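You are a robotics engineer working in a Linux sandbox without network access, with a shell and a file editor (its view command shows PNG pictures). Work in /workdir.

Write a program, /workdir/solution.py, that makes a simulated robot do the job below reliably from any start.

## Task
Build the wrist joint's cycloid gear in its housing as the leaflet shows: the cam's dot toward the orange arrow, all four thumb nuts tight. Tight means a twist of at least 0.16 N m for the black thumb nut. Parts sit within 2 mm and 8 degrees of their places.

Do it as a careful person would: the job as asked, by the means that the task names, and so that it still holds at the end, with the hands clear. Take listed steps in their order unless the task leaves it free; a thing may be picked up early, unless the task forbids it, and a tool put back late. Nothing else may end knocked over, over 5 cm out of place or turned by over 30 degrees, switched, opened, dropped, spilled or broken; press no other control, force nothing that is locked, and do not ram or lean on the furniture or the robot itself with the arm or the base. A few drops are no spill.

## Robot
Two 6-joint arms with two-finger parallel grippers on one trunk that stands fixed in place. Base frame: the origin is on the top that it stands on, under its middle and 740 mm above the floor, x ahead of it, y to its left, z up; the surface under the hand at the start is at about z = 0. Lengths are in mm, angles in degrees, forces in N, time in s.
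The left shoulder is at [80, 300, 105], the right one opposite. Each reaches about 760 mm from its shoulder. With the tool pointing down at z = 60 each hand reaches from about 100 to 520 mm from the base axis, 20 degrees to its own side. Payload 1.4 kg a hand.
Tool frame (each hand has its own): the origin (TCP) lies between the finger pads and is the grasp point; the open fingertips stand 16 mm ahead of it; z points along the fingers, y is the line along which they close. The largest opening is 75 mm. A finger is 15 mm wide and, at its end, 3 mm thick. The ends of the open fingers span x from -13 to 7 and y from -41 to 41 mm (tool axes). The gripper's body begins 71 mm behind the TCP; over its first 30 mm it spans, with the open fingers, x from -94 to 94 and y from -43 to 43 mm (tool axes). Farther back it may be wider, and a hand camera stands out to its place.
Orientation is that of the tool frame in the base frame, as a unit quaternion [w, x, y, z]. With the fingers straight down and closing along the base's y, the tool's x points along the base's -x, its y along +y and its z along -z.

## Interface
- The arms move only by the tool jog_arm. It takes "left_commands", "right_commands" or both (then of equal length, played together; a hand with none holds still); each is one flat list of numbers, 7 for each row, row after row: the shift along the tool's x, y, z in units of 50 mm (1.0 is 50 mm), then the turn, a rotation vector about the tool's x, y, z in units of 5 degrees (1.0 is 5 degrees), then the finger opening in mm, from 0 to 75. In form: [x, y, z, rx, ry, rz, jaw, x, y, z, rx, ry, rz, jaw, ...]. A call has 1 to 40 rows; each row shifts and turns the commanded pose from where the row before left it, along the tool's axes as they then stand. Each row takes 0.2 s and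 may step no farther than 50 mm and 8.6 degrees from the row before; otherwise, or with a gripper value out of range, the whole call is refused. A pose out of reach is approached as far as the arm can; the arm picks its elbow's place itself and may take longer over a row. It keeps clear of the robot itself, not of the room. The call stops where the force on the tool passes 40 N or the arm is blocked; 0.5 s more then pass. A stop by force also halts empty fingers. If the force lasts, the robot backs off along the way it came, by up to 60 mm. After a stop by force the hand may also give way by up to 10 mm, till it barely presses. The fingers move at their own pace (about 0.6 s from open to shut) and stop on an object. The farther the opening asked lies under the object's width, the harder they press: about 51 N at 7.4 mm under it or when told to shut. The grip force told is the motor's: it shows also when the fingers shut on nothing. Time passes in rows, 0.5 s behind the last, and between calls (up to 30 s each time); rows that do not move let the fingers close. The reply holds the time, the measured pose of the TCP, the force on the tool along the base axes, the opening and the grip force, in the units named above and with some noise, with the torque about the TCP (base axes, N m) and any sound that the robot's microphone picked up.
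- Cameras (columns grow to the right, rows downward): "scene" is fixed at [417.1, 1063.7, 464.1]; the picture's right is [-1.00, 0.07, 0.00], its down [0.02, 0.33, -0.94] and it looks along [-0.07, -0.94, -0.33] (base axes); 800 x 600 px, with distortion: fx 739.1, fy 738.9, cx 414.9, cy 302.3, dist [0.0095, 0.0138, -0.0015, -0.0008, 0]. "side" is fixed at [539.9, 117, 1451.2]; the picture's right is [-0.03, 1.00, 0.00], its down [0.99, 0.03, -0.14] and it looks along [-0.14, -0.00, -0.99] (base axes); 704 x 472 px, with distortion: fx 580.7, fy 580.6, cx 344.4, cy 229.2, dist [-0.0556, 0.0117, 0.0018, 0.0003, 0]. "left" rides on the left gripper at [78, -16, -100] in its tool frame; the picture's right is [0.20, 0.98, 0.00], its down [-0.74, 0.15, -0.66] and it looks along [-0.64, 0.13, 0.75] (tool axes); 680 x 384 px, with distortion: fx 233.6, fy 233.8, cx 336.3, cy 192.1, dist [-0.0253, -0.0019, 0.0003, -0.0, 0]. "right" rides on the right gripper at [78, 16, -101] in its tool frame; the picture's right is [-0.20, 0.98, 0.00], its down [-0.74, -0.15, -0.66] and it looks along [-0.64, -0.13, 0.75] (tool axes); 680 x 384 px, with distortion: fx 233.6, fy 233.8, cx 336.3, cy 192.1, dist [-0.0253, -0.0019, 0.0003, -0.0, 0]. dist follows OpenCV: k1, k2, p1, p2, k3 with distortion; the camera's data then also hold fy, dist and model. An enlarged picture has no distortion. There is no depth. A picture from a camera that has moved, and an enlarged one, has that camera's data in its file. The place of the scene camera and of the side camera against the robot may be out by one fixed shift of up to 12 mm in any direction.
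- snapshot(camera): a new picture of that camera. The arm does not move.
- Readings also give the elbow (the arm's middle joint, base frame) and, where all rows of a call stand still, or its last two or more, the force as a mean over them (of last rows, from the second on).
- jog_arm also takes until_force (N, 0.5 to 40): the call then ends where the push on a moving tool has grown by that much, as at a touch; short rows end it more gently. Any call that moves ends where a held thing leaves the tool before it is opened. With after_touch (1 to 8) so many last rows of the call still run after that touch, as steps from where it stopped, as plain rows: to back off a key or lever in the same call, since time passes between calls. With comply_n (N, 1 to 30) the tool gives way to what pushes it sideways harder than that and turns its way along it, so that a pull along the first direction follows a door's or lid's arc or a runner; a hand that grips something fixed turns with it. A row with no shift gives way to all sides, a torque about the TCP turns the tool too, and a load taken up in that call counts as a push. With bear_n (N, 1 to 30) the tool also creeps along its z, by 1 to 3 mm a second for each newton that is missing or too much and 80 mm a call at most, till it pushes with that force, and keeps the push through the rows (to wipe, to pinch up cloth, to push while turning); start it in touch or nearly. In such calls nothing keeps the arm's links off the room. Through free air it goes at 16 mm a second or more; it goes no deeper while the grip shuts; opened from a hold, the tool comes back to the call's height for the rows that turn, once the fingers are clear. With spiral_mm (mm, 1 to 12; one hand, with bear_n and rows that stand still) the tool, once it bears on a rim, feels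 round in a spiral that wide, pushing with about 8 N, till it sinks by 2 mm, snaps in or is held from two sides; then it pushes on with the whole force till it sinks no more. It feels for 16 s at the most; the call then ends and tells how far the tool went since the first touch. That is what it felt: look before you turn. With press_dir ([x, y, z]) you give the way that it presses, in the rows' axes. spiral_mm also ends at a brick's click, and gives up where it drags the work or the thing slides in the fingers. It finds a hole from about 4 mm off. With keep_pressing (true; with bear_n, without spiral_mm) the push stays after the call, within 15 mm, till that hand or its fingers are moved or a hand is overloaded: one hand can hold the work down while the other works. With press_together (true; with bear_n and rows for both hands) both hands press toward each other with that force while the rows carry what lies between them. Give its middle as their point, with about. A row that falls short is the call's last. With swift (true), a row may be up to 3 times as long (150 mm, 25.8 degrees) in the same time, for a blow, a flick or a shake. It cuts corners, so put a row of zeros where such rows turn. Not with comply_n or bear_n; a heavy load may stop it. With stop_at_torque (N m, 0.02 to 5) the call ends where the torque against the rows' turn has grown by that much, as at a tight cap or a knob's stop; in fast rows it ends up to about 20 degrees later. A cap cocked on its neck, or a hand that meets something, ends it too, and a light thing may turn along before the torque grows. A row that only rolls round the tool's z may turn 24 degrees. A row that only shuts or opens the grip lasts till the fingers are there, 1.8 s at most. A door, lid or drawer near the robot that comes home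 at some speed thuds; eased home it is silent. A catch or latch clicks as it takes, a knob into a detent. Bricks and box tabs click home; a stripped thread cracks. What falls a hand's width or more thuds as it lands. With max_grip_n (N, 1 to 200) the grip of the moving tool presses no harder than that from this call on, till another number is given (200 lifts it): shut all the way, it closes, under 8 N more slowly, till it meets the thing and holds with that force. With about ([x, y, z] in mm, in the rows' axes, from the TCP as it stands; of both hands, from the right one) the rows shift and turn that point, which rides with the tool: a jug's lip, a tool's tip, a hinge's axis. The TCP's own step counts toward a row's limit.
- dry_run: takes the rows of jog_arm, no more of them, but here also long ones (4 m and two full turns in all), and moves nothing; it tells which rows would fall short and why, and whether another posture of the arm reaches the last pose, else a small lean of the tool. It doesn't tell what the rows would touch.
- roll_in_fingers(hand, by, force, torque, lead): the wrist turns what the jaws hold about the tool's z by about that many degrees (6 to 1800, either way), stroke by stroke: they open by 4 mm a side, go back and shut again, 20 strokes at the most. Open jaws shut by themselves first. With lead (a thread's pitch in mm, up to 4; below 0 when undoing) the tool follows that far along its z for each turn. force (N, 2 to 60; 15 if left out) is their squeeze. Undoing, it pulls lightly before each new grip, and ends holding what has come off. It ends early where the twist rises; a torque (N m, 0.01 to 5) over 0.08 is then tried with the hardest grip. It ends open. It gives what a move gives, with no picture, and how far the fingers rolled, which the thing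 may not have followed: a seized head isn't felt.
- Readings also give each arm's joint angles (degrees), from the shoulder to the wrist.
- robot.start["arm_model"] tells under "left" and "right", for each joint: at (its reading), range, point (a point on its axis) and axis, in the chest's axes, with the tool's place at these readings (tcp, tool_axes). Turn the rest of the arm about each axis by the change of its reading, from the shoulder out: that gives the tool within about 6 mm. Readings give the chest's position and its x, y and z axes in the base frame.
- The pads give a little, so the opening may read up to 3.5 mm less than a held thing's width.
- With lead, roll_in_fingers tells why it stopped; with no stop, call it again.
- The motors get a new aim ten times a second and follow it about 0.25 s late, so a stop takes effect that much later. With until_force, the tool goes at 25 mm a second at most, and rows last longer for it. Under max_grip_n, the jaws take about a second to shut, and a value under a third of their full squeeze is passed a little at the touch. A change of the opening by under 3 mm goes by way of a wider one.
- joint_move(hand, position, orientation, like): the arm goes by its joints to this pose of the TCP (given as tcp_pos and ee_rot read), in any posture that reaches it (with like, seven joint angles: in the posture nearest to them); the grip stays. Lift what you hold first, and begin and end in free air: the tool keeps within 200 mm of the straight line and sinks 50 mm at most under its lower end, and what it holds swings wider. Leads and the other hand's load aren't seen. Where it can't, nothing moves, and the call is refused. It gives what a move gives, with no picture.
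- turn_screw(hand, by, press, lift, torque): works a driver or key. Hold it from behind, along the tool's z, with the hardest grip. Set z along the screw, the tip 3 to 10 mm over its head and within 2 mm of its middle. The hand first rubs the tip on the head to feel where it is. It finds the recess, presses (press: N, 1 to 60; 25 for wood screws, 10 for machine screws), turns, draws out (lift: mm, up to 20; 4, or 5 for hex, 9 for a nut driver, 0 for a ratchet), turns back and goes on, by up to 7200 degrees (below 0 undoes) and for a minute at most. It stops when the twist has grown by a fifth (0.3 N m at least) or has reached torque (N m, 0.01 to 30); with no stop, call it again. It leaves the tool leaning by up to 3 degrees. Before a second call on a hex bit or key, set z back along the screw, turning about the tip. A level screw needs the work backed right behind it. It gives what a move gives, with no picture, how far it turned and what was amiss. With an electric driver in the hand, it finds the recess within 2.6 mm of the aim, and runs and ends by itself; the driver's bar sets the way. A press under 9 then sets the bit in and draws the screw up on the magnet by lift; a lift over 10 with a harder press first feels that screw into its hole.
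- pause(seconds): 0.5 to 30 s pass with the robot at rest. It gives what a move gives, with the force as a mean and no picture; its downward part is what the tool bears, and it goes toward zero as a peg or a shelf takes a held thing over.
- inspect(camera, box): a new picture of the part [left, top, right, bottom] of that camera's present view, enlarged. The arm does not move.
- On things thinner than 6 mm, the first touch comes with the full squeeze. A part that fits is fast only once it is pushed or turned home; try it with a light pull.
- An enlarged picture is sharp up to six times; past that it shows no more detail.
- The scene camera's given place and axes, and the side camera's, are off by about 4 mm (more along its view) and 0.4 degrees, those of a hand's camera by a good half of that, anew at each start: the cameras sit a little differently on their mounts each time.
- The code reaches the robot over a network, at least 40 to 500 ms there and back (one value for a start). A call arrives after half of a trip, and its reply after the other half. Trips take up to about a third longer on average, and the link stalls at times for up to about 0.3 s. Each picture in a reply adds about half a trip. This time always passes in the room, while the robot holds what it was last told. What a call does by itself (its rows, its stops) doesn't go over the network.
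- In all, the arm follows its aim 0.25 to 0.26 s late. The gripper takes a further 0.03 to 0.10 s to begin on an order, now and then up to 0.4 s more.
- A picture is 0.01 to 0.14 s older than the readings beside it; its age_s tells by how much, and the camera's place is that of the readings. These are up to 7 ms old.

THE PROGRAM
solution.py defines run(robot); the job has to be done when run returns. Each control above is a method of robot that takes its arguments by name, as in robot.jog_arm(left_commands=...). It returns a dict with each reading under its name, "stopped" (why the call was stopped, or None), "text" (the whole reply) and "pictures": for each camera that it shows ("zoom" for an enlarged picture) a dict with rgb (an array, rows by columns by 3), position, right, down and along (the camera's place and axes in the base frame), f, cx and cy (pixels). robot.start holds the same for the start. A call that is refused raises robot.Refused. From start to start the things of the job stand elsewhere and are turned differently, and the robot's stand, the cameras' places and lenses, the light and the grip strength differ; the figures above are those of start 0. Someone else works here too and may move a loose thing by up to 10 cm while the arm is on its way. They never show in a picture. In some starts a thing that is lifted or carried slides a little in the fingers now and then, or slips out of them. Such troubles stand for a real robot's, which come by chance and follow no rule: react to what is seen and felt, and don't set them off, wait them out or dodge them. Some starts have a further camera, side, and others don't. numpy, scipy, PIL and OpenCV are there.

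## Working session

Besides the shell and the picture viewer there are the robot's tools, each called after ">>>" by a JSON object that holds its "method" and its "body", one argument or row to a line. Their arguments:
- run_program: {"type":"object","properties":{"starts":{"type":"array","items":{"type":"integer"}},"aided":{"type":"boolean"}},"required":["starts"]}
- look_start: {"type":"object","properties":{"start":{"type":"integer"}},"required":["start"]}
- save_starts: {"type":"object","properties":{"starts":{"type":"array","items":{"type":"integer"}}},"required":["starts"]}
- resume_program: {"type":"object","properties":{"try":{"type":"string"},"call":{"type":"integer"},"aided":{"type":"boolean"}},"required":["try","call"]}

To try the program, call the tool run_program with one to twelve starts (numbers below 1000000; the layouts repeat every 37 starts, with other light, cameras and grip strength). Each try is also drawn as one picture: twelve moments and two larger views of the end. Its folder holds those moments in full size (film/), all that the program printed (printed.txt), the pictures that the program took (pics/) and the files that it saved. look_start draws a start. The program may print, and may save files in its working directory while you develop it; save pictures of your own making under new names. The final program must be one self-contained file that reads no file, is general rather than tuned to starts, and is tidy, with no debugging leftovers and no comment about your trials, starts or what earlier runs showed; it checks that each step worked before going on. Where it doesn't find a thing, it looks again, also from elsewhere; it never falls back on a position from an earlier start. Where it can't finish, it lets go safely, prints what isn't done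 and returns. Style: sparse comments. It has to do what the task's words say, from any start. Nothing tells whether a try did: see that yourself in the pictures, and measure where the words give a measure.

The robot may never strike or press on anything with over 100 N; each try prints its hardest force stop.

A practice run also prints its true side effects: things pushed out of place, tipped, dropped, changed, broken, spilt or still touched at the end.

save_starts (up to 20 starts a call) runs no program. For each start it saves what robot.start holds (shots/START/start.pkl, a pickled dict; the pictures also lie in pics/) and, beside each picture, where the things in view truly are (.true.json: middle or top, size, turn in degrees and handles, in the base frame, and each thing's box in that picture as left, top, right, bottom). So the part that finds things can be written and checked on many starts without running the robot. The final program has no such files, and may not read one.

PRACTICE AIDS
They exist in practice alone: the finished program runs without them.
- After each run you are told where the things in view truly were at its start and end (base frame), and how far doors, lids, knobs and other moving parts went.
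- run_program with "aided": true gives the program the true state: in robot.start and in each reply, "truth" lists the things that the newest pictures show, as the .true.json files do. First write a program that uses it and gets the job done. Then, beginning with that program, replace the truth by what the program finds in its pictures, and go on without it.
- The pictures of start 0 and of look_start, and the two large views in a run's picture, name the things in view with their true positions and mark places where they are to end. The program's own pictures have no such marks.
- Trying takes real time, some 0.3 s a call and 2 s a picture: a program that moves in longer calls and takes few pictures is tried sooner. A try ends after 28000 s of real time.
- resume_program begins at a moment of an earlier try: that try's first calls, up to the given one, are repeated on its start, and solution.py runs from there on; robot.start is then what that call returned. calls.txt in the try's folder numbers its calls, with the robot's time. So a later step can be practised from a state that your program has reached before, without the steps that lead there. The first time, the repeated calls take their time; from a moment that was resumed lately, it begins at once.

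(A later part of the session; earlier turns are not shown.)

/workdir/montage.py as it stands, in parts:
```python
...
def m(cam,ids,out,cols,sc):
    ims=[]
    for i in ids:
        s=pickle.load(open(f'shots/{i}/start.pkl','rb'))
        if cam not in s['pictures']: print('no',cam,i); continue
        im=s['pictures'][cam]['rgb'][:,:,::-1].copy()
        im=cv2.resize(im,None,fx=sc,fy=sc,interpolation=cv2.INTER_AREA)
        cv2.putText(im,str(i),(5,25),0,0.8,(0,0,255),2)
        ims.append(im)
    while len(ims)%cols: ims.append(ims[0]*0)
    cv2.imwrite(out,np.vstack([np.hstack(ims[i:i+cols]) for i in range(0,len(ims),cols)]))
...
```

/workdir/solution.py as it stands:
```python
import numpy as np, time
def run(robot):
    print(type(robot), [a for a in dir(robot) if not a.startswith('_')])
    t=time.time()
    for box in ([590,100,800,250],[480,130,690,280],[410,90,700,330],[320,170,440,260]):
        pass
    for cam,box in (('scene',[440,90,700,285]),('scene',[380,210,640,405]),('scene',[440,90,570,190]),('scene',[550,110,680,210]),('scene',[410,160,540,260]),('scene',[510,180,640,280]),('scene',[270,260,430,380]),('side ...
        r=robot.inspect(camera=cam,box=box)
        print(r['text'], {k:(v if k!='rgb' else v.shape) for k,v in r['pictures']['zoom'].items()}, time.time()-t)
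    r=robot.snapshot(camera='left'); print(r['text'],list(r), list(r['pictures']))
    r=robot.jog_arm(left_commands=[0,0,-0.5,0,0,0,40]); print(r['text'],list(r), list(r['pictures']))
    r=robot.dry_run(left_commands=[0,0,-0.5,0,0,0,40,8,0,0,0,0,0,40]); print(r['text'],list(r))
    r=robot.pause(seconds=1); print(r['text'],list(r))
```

View /workdir/v/a.png

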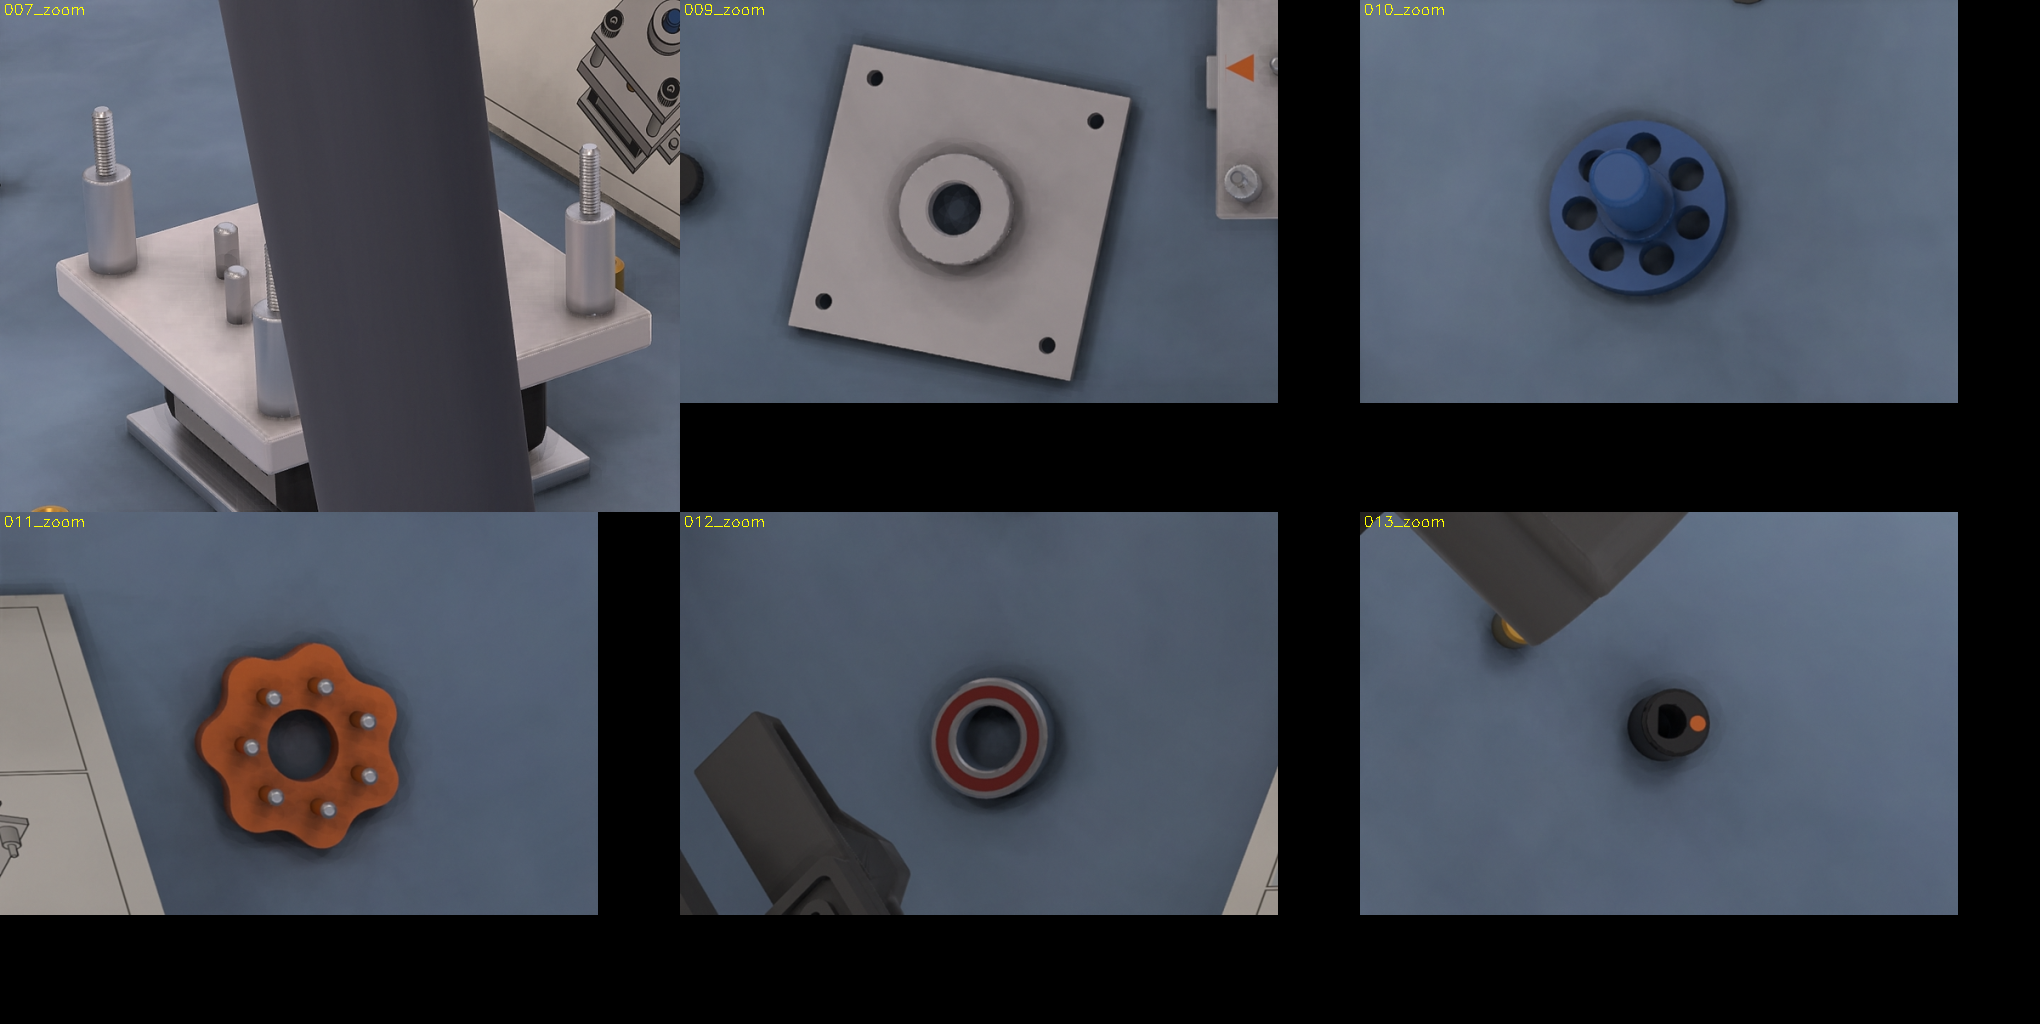

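View /workdir/runs/003_start6/film.png

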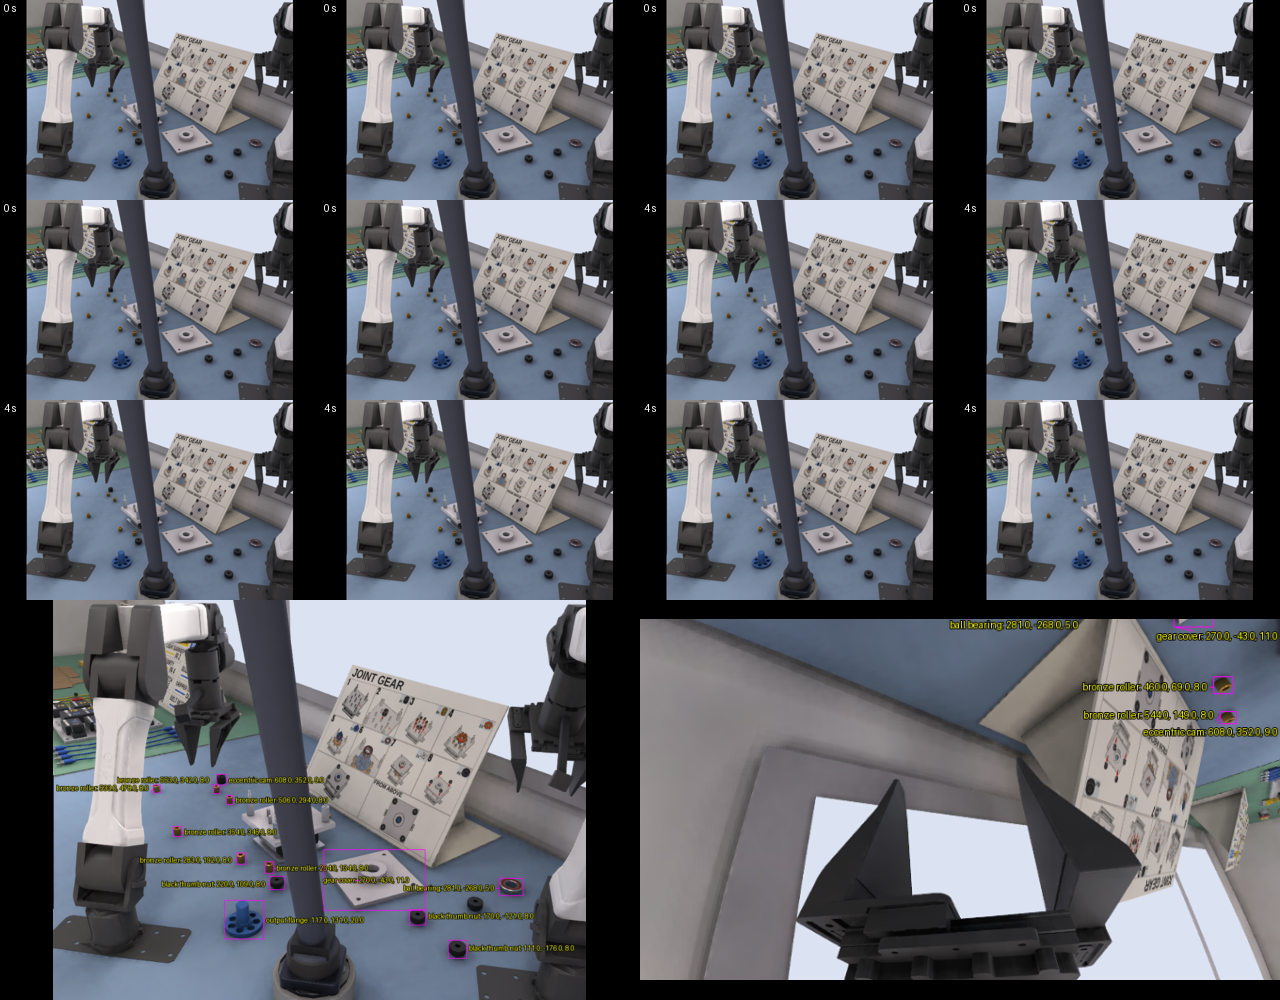

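```bash
cd /workdir; cat > lay.py <<'E'
import json,glob,numpy as np,cv2
def truth(i):
    T=[]
    for f in sorted(glob.glob(f'shots/{i}/pics/*.true.json')):
        for t in json.load(open(f))['things']:
            if not any(u['name']==t['name'] and u['centre']==t['centre'] for u in T): T.append(t)
    return T
if __name__=='__main__':
    col={'eccentric cam':(0,0,255),'bronze roller':(0,160,200),'cycloid disc':(0,110,255),'output flange':(255,60,0),'ball bearing':(160,0,160),'gear cover':(130,130,130),'black thumb nut':(0,0,0)}
    ims=[]
    names=set()
    for i in range(37):
        T=truth(i)
        im=np.full((270,330,3),255,np.uint8)
        P=lambda x,y:(int(165-y/4.5),int(230-x/4.5))
        for s in (300,-300):
            cv2.circle(im,P(60,s),10,(0,0,0),1); cv2.circle(im,P(60,s),int(470/4.5),(200,200,200),1)
        out=[]
        for t in T:
            names.add((t['name'],tuple(t['size']),t['tilt']))
            x,y,z=t['centre']
            cv2.circle(im,P(x,y),max(2,int(t['size'][0]/9)),col.get(t['name'],(0,255,0)),-1)
            d=[np.hypot(x-60,y-s) for s in (300,-300)]
            if min(d)>470 or min(d)<170: out.append((t['name'].split()[-1],x,y,int(min(d))))
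        print(i,len(T),out)
        cv2.putText(im,str(i),(3,14),0,0.5,(0,0,255),1); cv2.rectangle(im,(0,0),(329,269),(0,0,0),1)
        ims.append(im)
    print(names)
    while len(ims)%6: ims.append(ims[0]*0)
    cv2.imwrite('v/a.png',np.vstack([np.hstack(ims[i:i+6]) for i in range(0,len(ims),6)]))
E
python3 lay.py
```

```text
0 16 [('roller', 725.0, 194.0, 673), ('roller', 533.0, 258.0, 474), ('roller', 572.0, 398.0, 521)]
1 16 [('roller', 163.0, 334.0, 108)]
2 16 [('flange', 165.0, -184.0, 156), ('bearing', 524.0, -463.0, 491), ('nut', 145.0, -436.0, 160)]
3 16 [('roller', 594.0, 291.0, 534), ('roller', 548.0, 339.0, 489), ('roller', 525.0, 142.0, 491)]
4 16 [('roller', 539.0, 95.0, 521), ('flange', 186.0, -221.0, 148), ('nut', 612.0, -485.0, 582)]
5 16 [('nut', 449.0, -1.0, 490)]
6 16 [('cam', 608.0, 352.0, 550), ('roller', 544.0, 149.0, 507), ('roller', 533.0, 478.0, 505), ('roller', 553.0, 342.0, 494), ('disc', 689.0, 179.0, 640), ('nut', 111.0, -176.0, 134)]
7 16 [('cam', 501.0, -117.0, 477), ('roller', 180.0, -207.0, 151), ('cover', 535.0, -292.0, 475), ('nut', 602.0, -405.0, 552), ('nut', 717.0, -175.0, 668)]
8 16 [('roller', 562.0, 225.0, 507), ('roller', 685.0, 179.0, 636), ('roller', 519.0, 162.0, 479), ('roller', 566.0, 164.0, 523), ('flange', 130.0, 162.0, 154), ('nut', 163.0, -169.0, 166)]
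9 16 [('cam', 90.0, 170.0, 133), ('roller', 129.0, 209.0, 114), ('flange', 737.0, -177.0, 688), ('cover', 536.0, -156.0, 497), ('nut', 622.0, -244.0, 564), ('nut', 475.0, -34.0, 492)]
10 16 [('roller', 613.0, 246.0, 555), ('roller', 549.0, 246.0, 491), ('roller', 555.0, 115.0, 528), ('roller', 562.0, 161.0, 520), ('roller', 489.0, 81.0, 481), ('disc', 694.0, 116.0, 660)]
11 16 [('cam', 534.0, 68.0, 527), ('roller', 620.0, 199.0, 569), ('roller', 718.0, 298.0, 658), ('roller', 479.0, 50.0, 487), ('roller', 605.0, 238.0, 548), ('nut', 200.0, 228.0, 157)]
12 16 [('roller', 49.0, 160.0, 140), ('roller', 198.0, 290.0, 138), ('flange', 643.0, -318.0, 583), ('bearing', 488.0, -60.0, 490), ('cover', 531.0, -175.0, 487)]
13 16 [('roller', 559.0, 258.0, 500), ('roller', 587.0, 233.0, 531), ('bearing', 181.0, -257.0, 128)]
14 16 [('cam', 532.0, 204.0, 481), ('roller', 569.0, 268.0, 510), ('roller', 668.0, 309.0, 608)]
15 16 []
16 16 [('roller', 520.0, 144.0, 485), ('roller', 591.0, 321.0, 531), ('flange', 204.0, 238.0, 156), ('nut', 43.0, -141.0, 159)]
17 16 [('nut', 529.0, -190.0, 481)]
18 16 [('roller', 506.0, -46.0, 513), ('roller', 79.0, 136.0, 165), ('flange', 678.0, -270.0, 618), ('nut', 773.0, -135.0, 731), ('nut', 642.0, -420.0, 594)]
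19 16 [('cam', 649.0, 100.0, 622), ('roller', 505.0, 75.0, 498), ('roller', 710.0, 145.0, 668), ('roller', 614.0, 191.0, 564), ('bearing', 1.0, -168.0, 144), ('nut', 118.0, -242.0, 82)]
20 16 [('roller', 127.0, 235.0, 93), ('roller', 113.0, 427.0, 137), ('disc', 518.0, 509.0, 503), ('nut', 158.0, -205.0, 136)]
21 16 [('roller', 498.0, -128.0, 470), ('flange', 518.0, -547.0, 520), ('cover', 541.0, -286.0, 481), ('nut', 770.0, -265.0, 710), ('nut', 577.0, -448.0, 537)]
22 16 [('cam', 161.0, 192.0, 147), ('nut', 691.0, -267.0, 631)]
23 16 [('bearing', 729.0, -313.0, 669), ('cover', 537.0, -180.0, 491), ('nut', 748.0, -158.0, 702), ('nut', 531.0, -422.0, 486), ('nut', 625.0, -255.0, 566)]
24 16 [('disc', 581.0, 261.0, 522), ('nut', 150.0, -204.0, 131), ('nut', 81.0, -132.0, 169)]
25 16 [('cam', 533.0, 309.0, 473), ('roller', 618.0, 311.0, 558), ('roller', 592.0, 255.0, 533), ('roller', 571.0, 206.0, 519), ('roller', 672.0, 168.0, 626), ('bearing', 157.0, 200.0, 139)]
26 16 [('roller', 667.0, 349.0, 608), ('roller', 557.0, 291.0, 497), ('roller', 545.0, 82.0, 531), ('roller', 556.0, 362.0, 499), ('disc', 527.0, 163.0, 486)]
27 16 [('flange', 602.0, -346.0, 543), ('bearing', 753.0, -270.0, 693), ('nut', 625.0, -224.0, 570), ('nut', 675.0, -154.0, 632)]
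28 16 [('cam', 160.0, 185.0, 152), ('bearing', 769.0, -174.0, 720), ('cover', 534.0, -154.0, 495), ('nut', 492.0, -23.0, 513)]
29 16 [('disc', 165.0, 187.0, 154), ('flange', 204.0, -253.0, 151), ('bearing', 507.0, -509.0, 493), ('nut', 693.0, -280.0, 633)]
30 16 [('roller', 572.0, 394.0, 520), ('roller', 586.0, 216.0, 532)]
31 16 [('disc', 611.0, 217.0, 557)]
32 16 [('roller', 48.0, 146.0, 154), ('cover', 531.0, -170.0, 488), ('nut', 708.0, -351.0, 650), ('nut', 472.0, -18.0, 499), ('nut', 607.0, -303.0, 547)]
33 16 [('roller', 526.0, 170.0, 483), ('nut', 187.0, -223.0, 148)]
34 16 [('roller', 591.0, 270.0, 531), ('roller', 478.0, 39.0, 492), ('disc', 728.0, 70.0, 706)]
35 16 [('cam', 144.0, -187.0, 140), ('roller', 460.0, 31.0, 482), ('nut', 191.0, -296.0, 131), ('nut', 597.0, -522.0, 581), ('nut', 156.0, -399.0, 137)]
36 16 [('roller', 541.0, 371.0, 486), ('roller', 567.0, 391.0, 515)]
{('cycloid disc', (60.0, 60.0, 24.0), 0), ('output flange', (56.0, 56.0, 40.0), 0), ('gear cover', (126.0, 126.0, 22.0), 0), ('black thumb nut', (23.0, 23.0, 15.0), 0), ('ball bearing', (36.0, 36.0, 10.0), 0), ('eccentric cam', (21.0, 21.0, 18.0), 0), ('bronze roller', (14.0, 14.0, 16.0), 0)}
```

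View /workdir/v/a.png

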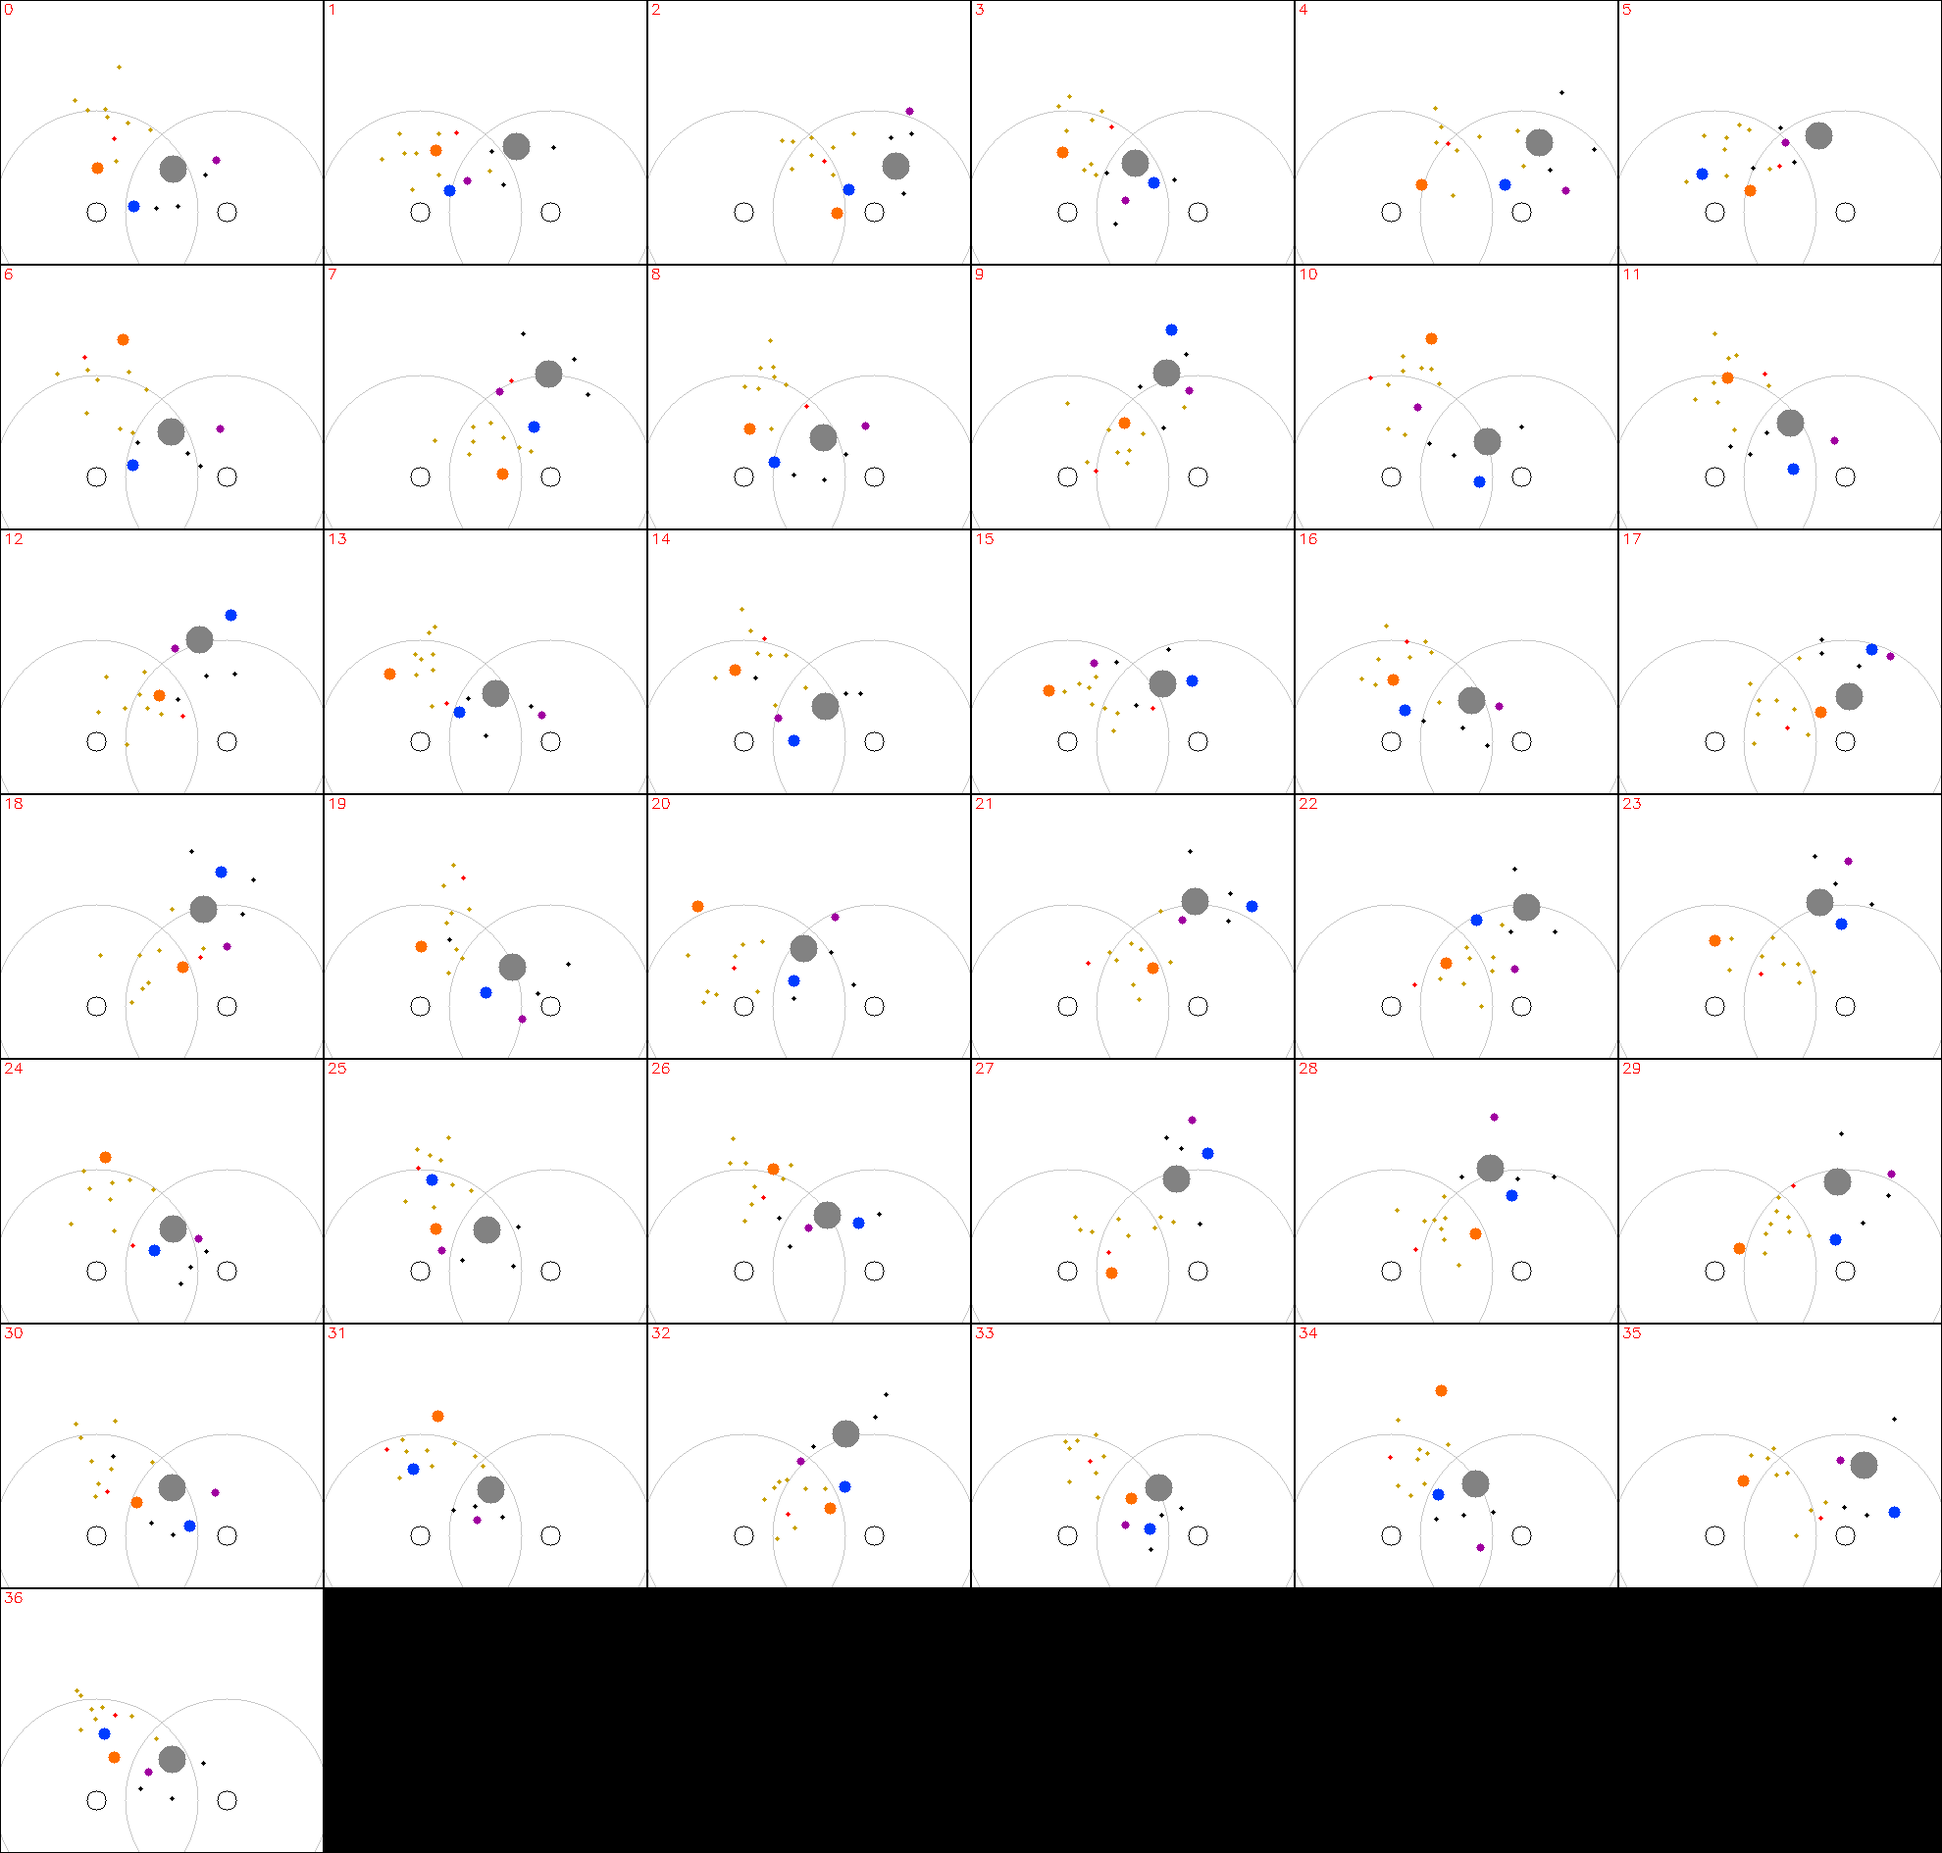

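```bash
cd /workdir; mkdir -p src; cat > src/base.py <<'E'
import numpy as np, cv2, pickle, json, time
from scipy.spatial.transform import Rotation as Rot
from scipy.optimize import least_squares
D=np.pi/180
def rv(v): return cv2.Rodrigues(np.asarray(v,float))[0]
def logr(R): return Rot.from_matrix(R).as_rotvec()
def rx(a): c,s=np.cos(a),np.sin(a); return np.array([[1,0,0],[0,c,-s],[0,s,c]])
def ry(a): c,s=np.cos(a),np.sin(a); return np.array([[c,0,s],[0,1,0],[-s,0,c]])
def rz(a): c,s=np.cos(a),np.sin(a); return np.array([[c,-s,0],[s,c,0],[0,0,1]])
def pose(R=np.eye(3),p=(0,0,0)):
    T=np.eye(4); T[:3,:3]=R; T[:3,3]=p; return T
def inv(T): return pose(T[:3,:3].T,-T[:3,:3].T@T[:3,3])
def apply(T,P): return np.asarray(P,float)@T[:3,:3].T+T[:3,3]
def qmat(q): return Rot.from_quat([q[1],q[2],q[3],q[0]]).as_matrix()
def matq(R): x,y,z,w=Rot.from_matrix(R).as_quat(); return [float(w),float(x),float(y),float(z)]
SIDE={'left':1,'right':-1}
def joints(r,h):
    a=np.array(r[h+'_joint angles'],float); s=SIDE[h]
    return np.array([-s*a[0],a[1],a[3],a[4],-s*(a[5]-90),-s*a[6]])*D
def frames(q,h):
    T=pose(rz(q[0]),(60,300*SIDE[h],0)); F=[T]
    for M in (pose(ry(q[1]),(20,0,105)),pose(ry(q[2]),(0,0,264)),pose(ry(q[3]),(-60,0,245)),pose(rx(q[4]),(0,0,74)),pose(rz(q[5]),(0,0,35.3)),pose(p=(44,0,131))):
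        T=T@M; F.append(T)
    return F
def fk(q,h): return frames(q,h)[-1]
def read_pose(r,h): return pose(qmat(r[h+'_ee_rot']),r[h+'_tcp_pos'])
class Cam:
    def __init__(s,p):
        R=np.array([p['right'],p['down'],p['along']],float).T
        u,_,v=np.linalg.svd(R); s.T=pose(u@v,p['position'])
        s.K=np.array([[p['f'],0,p['cx']],[0,p.get('fy',p['f']),p['cy']],[0,0,1.]])
        s.dist=np.array(p.get('dist',np.zeros(5)),float); s.rgb=p.get('rgb')
    def pix(s,C):
        C=np.asarray(C,float); x=C[...,0]/C[...,2]; y=C[...,1]/C[...,2]
        k1,k2,p1,p2,_=s.dist; r=x*x+y*y; g=1+k1*r+k2*r*r
        x,y=x*g+2*p1*x*y+p2*(r+2*x*x),y*g+p1*(r+2*y*y)+2*p2*x*y
        return np.stack([x*s.K[0,0]+s.K[0,2],y*s.K[1,1]+s.K[1,2]],-1)
    def proj(s,P,T=None): return s.pix(apply(inv(s.T if T is None else T),P))
    def rays(s,uv):
        uv=np.asarray(uv,float).reshape(-1,1,2)
        n=cv2.undistortPointsIter(uv,s.K,s.dist,None,None,(3,20,1e-8)).reshape(-1,2)
        return np.c_[n,np.ones(len(n))]
    def plane(s,uv,z=0,T=None):
        T=s.T if T is None else T
        d=s.rays(uv)@T[:3,:3].T
        return T[:3,3]+d*((z-T[2,3])/d[:,2])[:,None]
def loadpic(base):
    p=json.load(open(base+'.json')); p['rgb']=cv2.imread(base+'.png')[:,:,::-1].copy(); return Cam(p)
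E
cat > t1.py <<'E'
import sys; sys.path.insert(0,'src')
from base import *
np.set_printoptions(precision=2,suppress=True,linewidth=160)
for i in (0,17,36):
    s=pickle.load(open(f'shots/{i}/start.pkl','rb'))
    for h in SIDE:
        T=read_pose(s,h); F=fk(joints(s,h),h); E=inv(T)@F
        C=inv(T)@Cam(s['pictures'][h]).T
        print(i,h,s[h+'_joint angles'],E[:3,3],logr(E[:3,:3])/D,'cam',C[:3,3],logr(C[:3,:3])/D)
s=pickle.load(open(f'shots/0/start.pkl','rb'))
c=Cam(s['pictures']['side']); print(c.plane([[349,233]],50))
# ortho mosaics
from lay import truth
ims=[]
for i in range(37):
    s=pickle.load(open(f'shots/{i}/start.pkl','rb'))
    c=Cam(s['pictures']['side'])
    if s['pictures']['scene']['position'][2]>900 and i in(2,): c=Cam(s['pictures']['scene'])
    X,Y=np.meshgrid(np.arange(850,-150,-3.),np.arange(600,-600,-3.),indexing='ij')
    uv=c.proj(np.stack([X,Y,X*0+50],-1)).astype('f')
    im=cv2.remap(c.rgb[:,:,::-1],uv[...,0],uv[...,1],cv2.INTER_LINEAR)
    cv2.putText(im,str(i),(3,18),0,0.7,(0,0,255),2)
    ims.append(im)
cv2.imwrite('v/a.png',np.vstack([np.hstack(ims[i:i+5]) for i in range(0,20,5)]))
E
python3 t1.py
```

```text
0 left [0.4, 26.1, 0.0, 72.3, 83.0, 89.9, 0.4] [ 0.09 -0.25  0.01] [-0.03  0.03  0.11] cam [  78.6   -16.45 -101.91] [-34.4  -28.06  74.79]
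0 right [0.5, -20.6, 0.0, 110.4, 61.4, 89.9, 0.3] [ 0.13 -0.2  -0.19] [ 0.05  0.02 -0.  ] cam [  78.87   15.37 -100.85] [-29.44 -36.34  96.9 ]
17 left [11.2, 4.6, 0.0, 95.3, 81.6, 89.8, 11.3] [0.09 0.09 0.53] [ 0.02  0.14 -0.1 ] cam [  77.66  -16.6  -101.6 ] [-34.28 -27.92  74.64]
17 right [0.3, 26.3, 0.0, 73.7, 81.7, 89.8, 0.4] [ 0.23 -0.15  0.58] [ 0.04  0.1  -0.01] cam [  77.47   15.75 -100.31] [-29.47 -36.17  96.76]
36 left [0.4, 25.9, 0.0, 73.9, 81.4, 89.7, 0.3] [ 0.08 -0.06  0.12] [-0.05  0.06 -0.02] cam [  78.41  -16.17 -101.46] [-34.5  -27.97  74.59]
36 right [11.3, 4.8, 0.0, 99.7, 76.6, 89.8, 11.3] [ 0.02  0.24 -0.02] [ 0.02 -0.03  0.  ] cam [ 79.01  17.3  -99.54] [-29.62 -36.31  96.72]
[[353.78 122.65  50.  ]]
```

View /workdir/v/a.png

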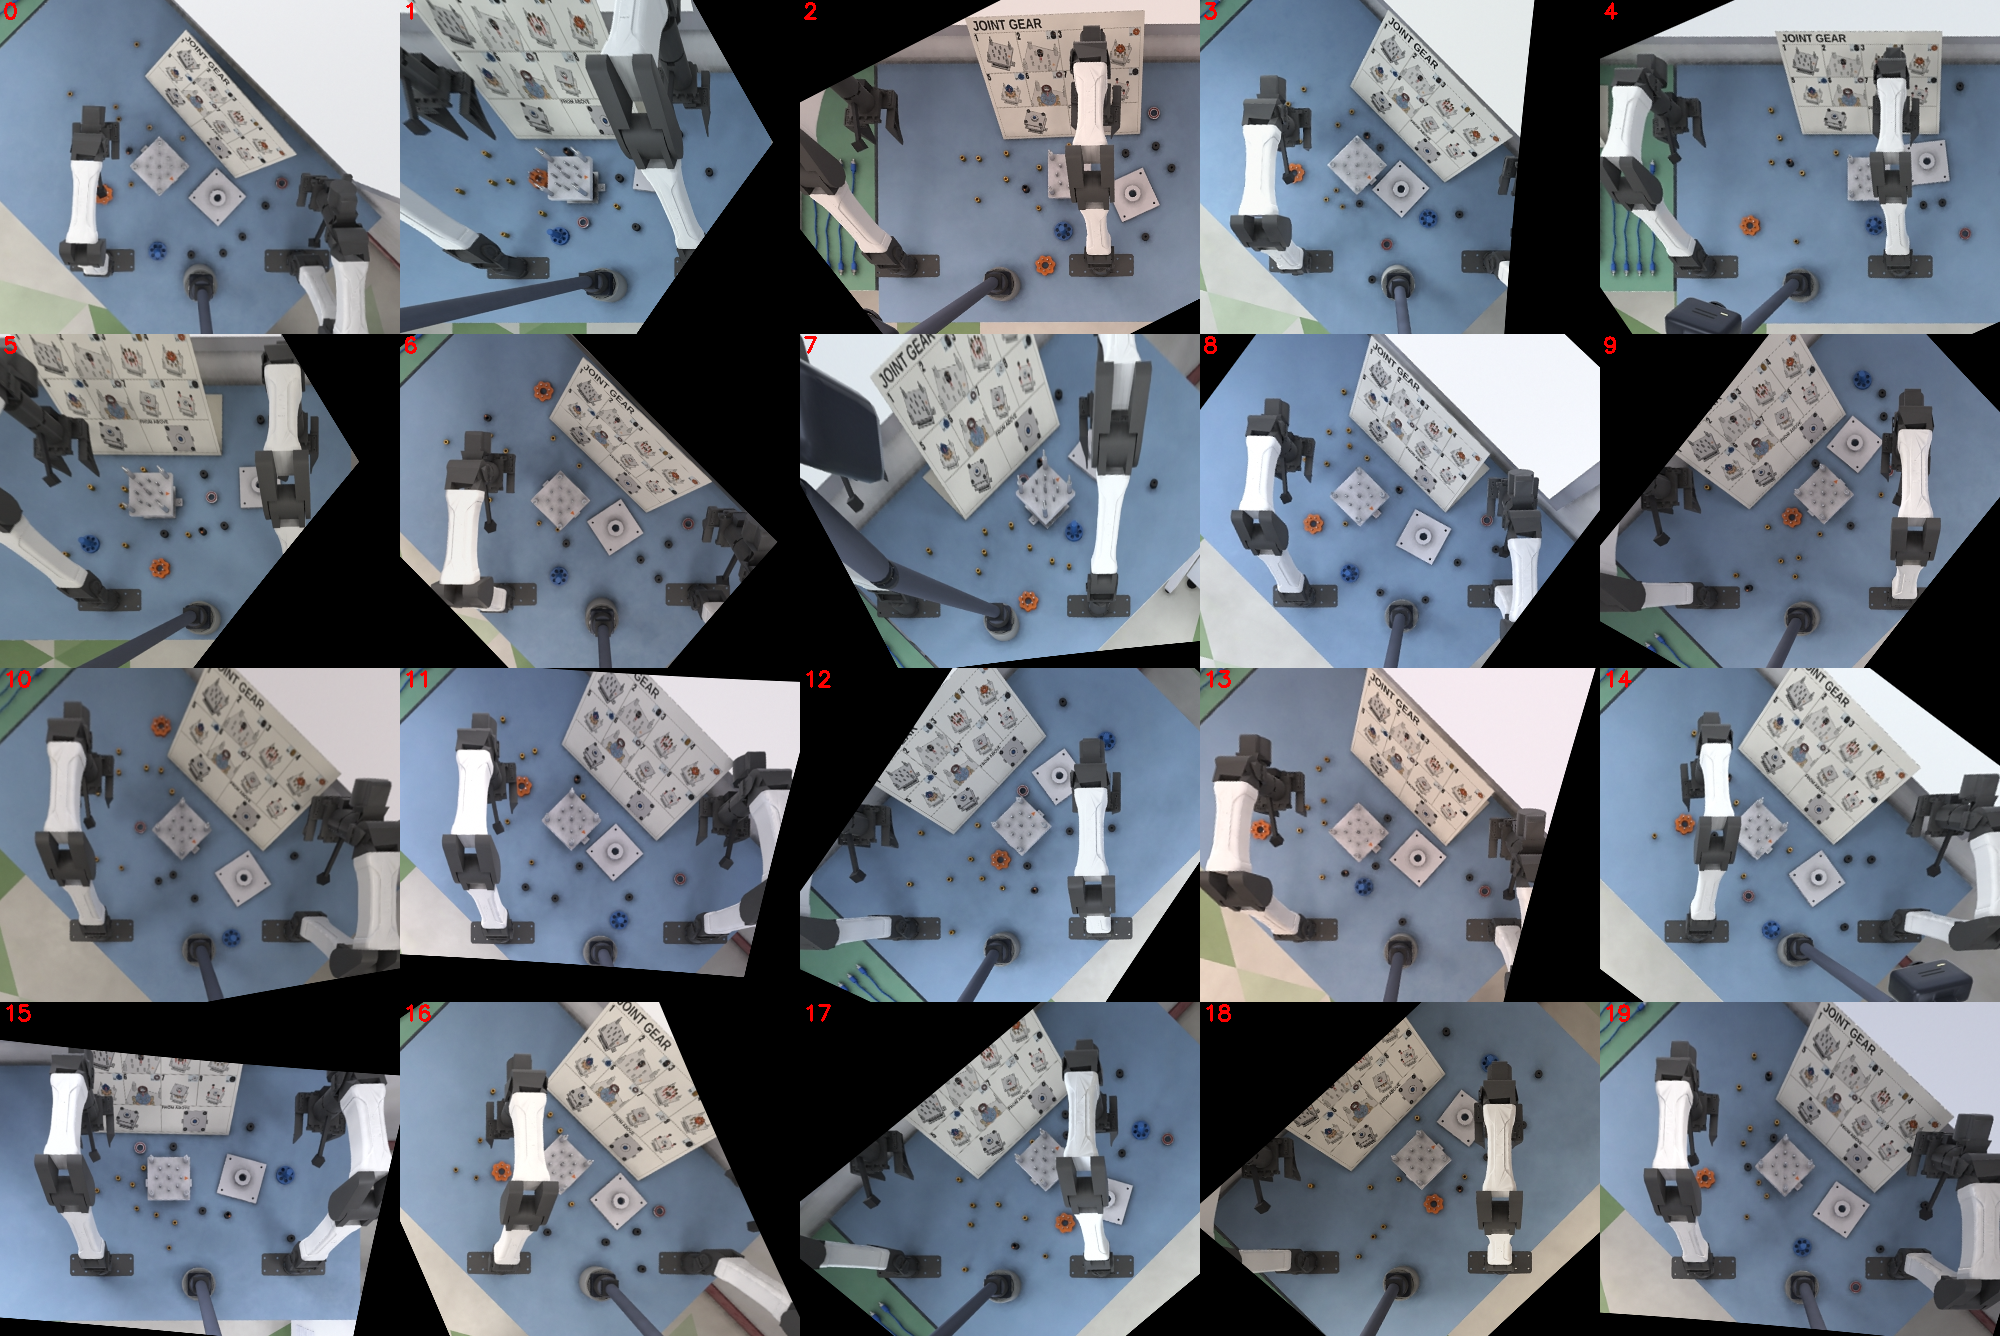

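```bash
cd /workdir; cat >> src/base.py <<'E'
LIM={'left':np.array([[-173,148],[-88,118],[2,175],[-88,88],[-88,88],[-118,118]])*D,
     'right':np.array([[-148,173],[-88,118],[2,175],[-88,88],[-88,88],[-118,118]])*D}
def ik(T,h):
    R=T[:3,:3]; W=T[:3,3]-166.3*R[:,2]-44*R[:,0]-[60,300*SIDE[h],105]
    q1=np.arctan2(W[1],W[0]); M=rz(-q1)@R; z=M[:,2]
    q5=np.arcsin(np.clip(-z[1],-1,1)); p=np.arctan2(z[0],z[2])%(2*np.pi)
    N=(ry(p)@rx(q5)).T@M; q6=np.arctan2(N[1,0],N[0,0])
    u=np.hypot(W[0],W[1])-20-74*np.sin(p); v=W[2]-74*np.cos(p)
    a,b=264.,np.hypot(245,60); c=(u*u+v*v-a*a-b*b)/(2*a*b)
    if abs(c)>1: return None
    e=np.arccos(c); q2=np.arctan2(u,v)-np.arctan2(b*np.sin(e),a+b*np.cos(e)); q3=e+np.arctan2(60,245)
    return np.array([q1,q2,q3,p-q2-q3,q5,q6])
def margin(T,h):
    q=ik(T,h)
    return -99 if q is None else min((q-LIM[h][:,0]).min(),(LIM[h][:,1]-q).min())/D
DOWN=np.diag([-1.,1,-1])
def tool(p,heading,pitch=0):
    return pose(rz(heading*D)@ry(-pitch*D)@DOWN,p)
def azim(p,h): return np.arctan2(p[1]-300*SIDE[h],p[0]-60)/D
E
cat > src/exp.py <<'E'
class Arm:
    def __init__(s,robot,h):
        s.robot=robot; s.h=h; s.r=robot.start; s.cmd=read_pose(s.r,h); s.jaw=75; s.n=0; s.log=[]
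    def rows(s,T,step=30,ang=6,n=None):
        E=inv(s.cmd)@T; w=logr(E[:3,:3])
        n=n or int(max(1,np.ceil(np.linalg.norm(E[:3,3])/step),np.ceil(np.linalg.norm(w)/D/ang)))
        out=[]
        for i in range(n):
            out+=list(rv(w*i/n).T@E[:3,3]/n/50)+list(w/n/D/5)+[s.jaw]
        s.cmd=T
        return [float(x) for x in out]
    def jog(s,rows,**k):
        s.r=s.robot.jog_arm(**{s.h+'_commands':rows},**k)
        s.log.append(('jog',s.cmd.copy(),{a:b for a,b in s.r.items() if a!='pictures'}))
        for l in s.r['text'].split('\n'):
            if l.split(':')[0].replace('left_','').replace('right_','') not in ('time','tcp_pos','ee_rot','force','torque','grip_width','gripper_force','joint angles','elbow','chest position','chest axes','mean force') and 'joints allow' not in l: print('   !',l)
        return s.r
    def go(s,T,still=0,**k):
        return s.jog(s.rows(T,**k)+[0,0,0,0,0,0,s.jaw]*still)
    def report(s,tag=''):
        T=read_pose(s.r,s.h)
        print(tag,'t',s.r['time'],'dp',T[:3,3]-s.cmd[:3,3],'dq',(joints(s.r,s.h)-ik(s.cmd,s.h))/D,'F',s.r[s.h+'_force'],s.r[s.h+'_torque'],s.r[s.h+'_grip_width'])
    def snap(s):
        r=s.robot.snapshot(camera=s.h); s.log.append(('snap',{k:v for k,v in r['pictures'][s.h].items() if k!='rgb'},r.get('truth'))); return Cam(r['pictures'][s.h])
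    def zoom(s,box,cam=None):
        r=s.robot.inspect(camera=cam or s.h,box=[int(b) for b in box]); s.log.append(('zoom',{k:v for k,v in r['pictures']['zoom'].items() if k!='rgb'},r.get('truth'))); return Cam(r['pictures']['zoom'])
np.set_printoptions(precision=2,suppress=True,linewidth=200)
E
cat > e1.py <<'E'
def run(robot):
    t0=time.time()
    A=Arm(robot,'left'); H=np.array([354,123,50.])
    az=azim(H,'left')
    for hd,pitch,back,z in ((0,0,0,140),(0,15,30,150),(-50,10,0,140),(50,10,0,140),(-95,5,0,135),(95,5,0,135),(0,40,40,130),(0,0,80,140)):
        p=H-rz((az+hd)*D)@[back,0,0]; p[2]=z
        T=tool(p,az+hd,0); T[:3,:3]=rv(rz(az*D)@[0,-pitch*D,0])@T[:3,:3]
        print('margin',margin(T,'left'))
        A.go(T,still=2); A.report('view')
        c=A.snap(); uv=c.proj(H+[0,0,15]); w=c.K[0,0]*95/np.linalg.norm(c.T[:3,3]-H)
        A.zoom([max(0,uv[0]-w*1.3),max(0,uv[1]-w*.9),uv[0]+w*1.3,uv[1]+w*.9])
        A.zoom([uv[0]-56,max(0,uv[1]-32),uv[0]+56,uv[1]+32])
        print('real',time.time()-t0)
    T0=tool([330,200,110],az,0); A.go(T0,still=2); A.report('base')
    for ax in range(3):
        for d in (0.5,1,1.5,2,3,4,6,5,4,3,2,1,0,-2,0):
            T=T0.copy(); T[ax,3]+=d; A.go(T); A.report(f'ax{ax} {d}')
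    print('real',time.time()-t0)
    for jaw in (75,50,30,14,0):
        A.jaw=jaw; A.go(A.cmd); A.snap(); A.report('jaw')
    A.zoom([280,130,393,194])
    pickle.dump(A.log,open('log.pkl','wb'))
E
cat src/base.py src/exp.py e1.py > solution.py
```

```text
(no output)
```

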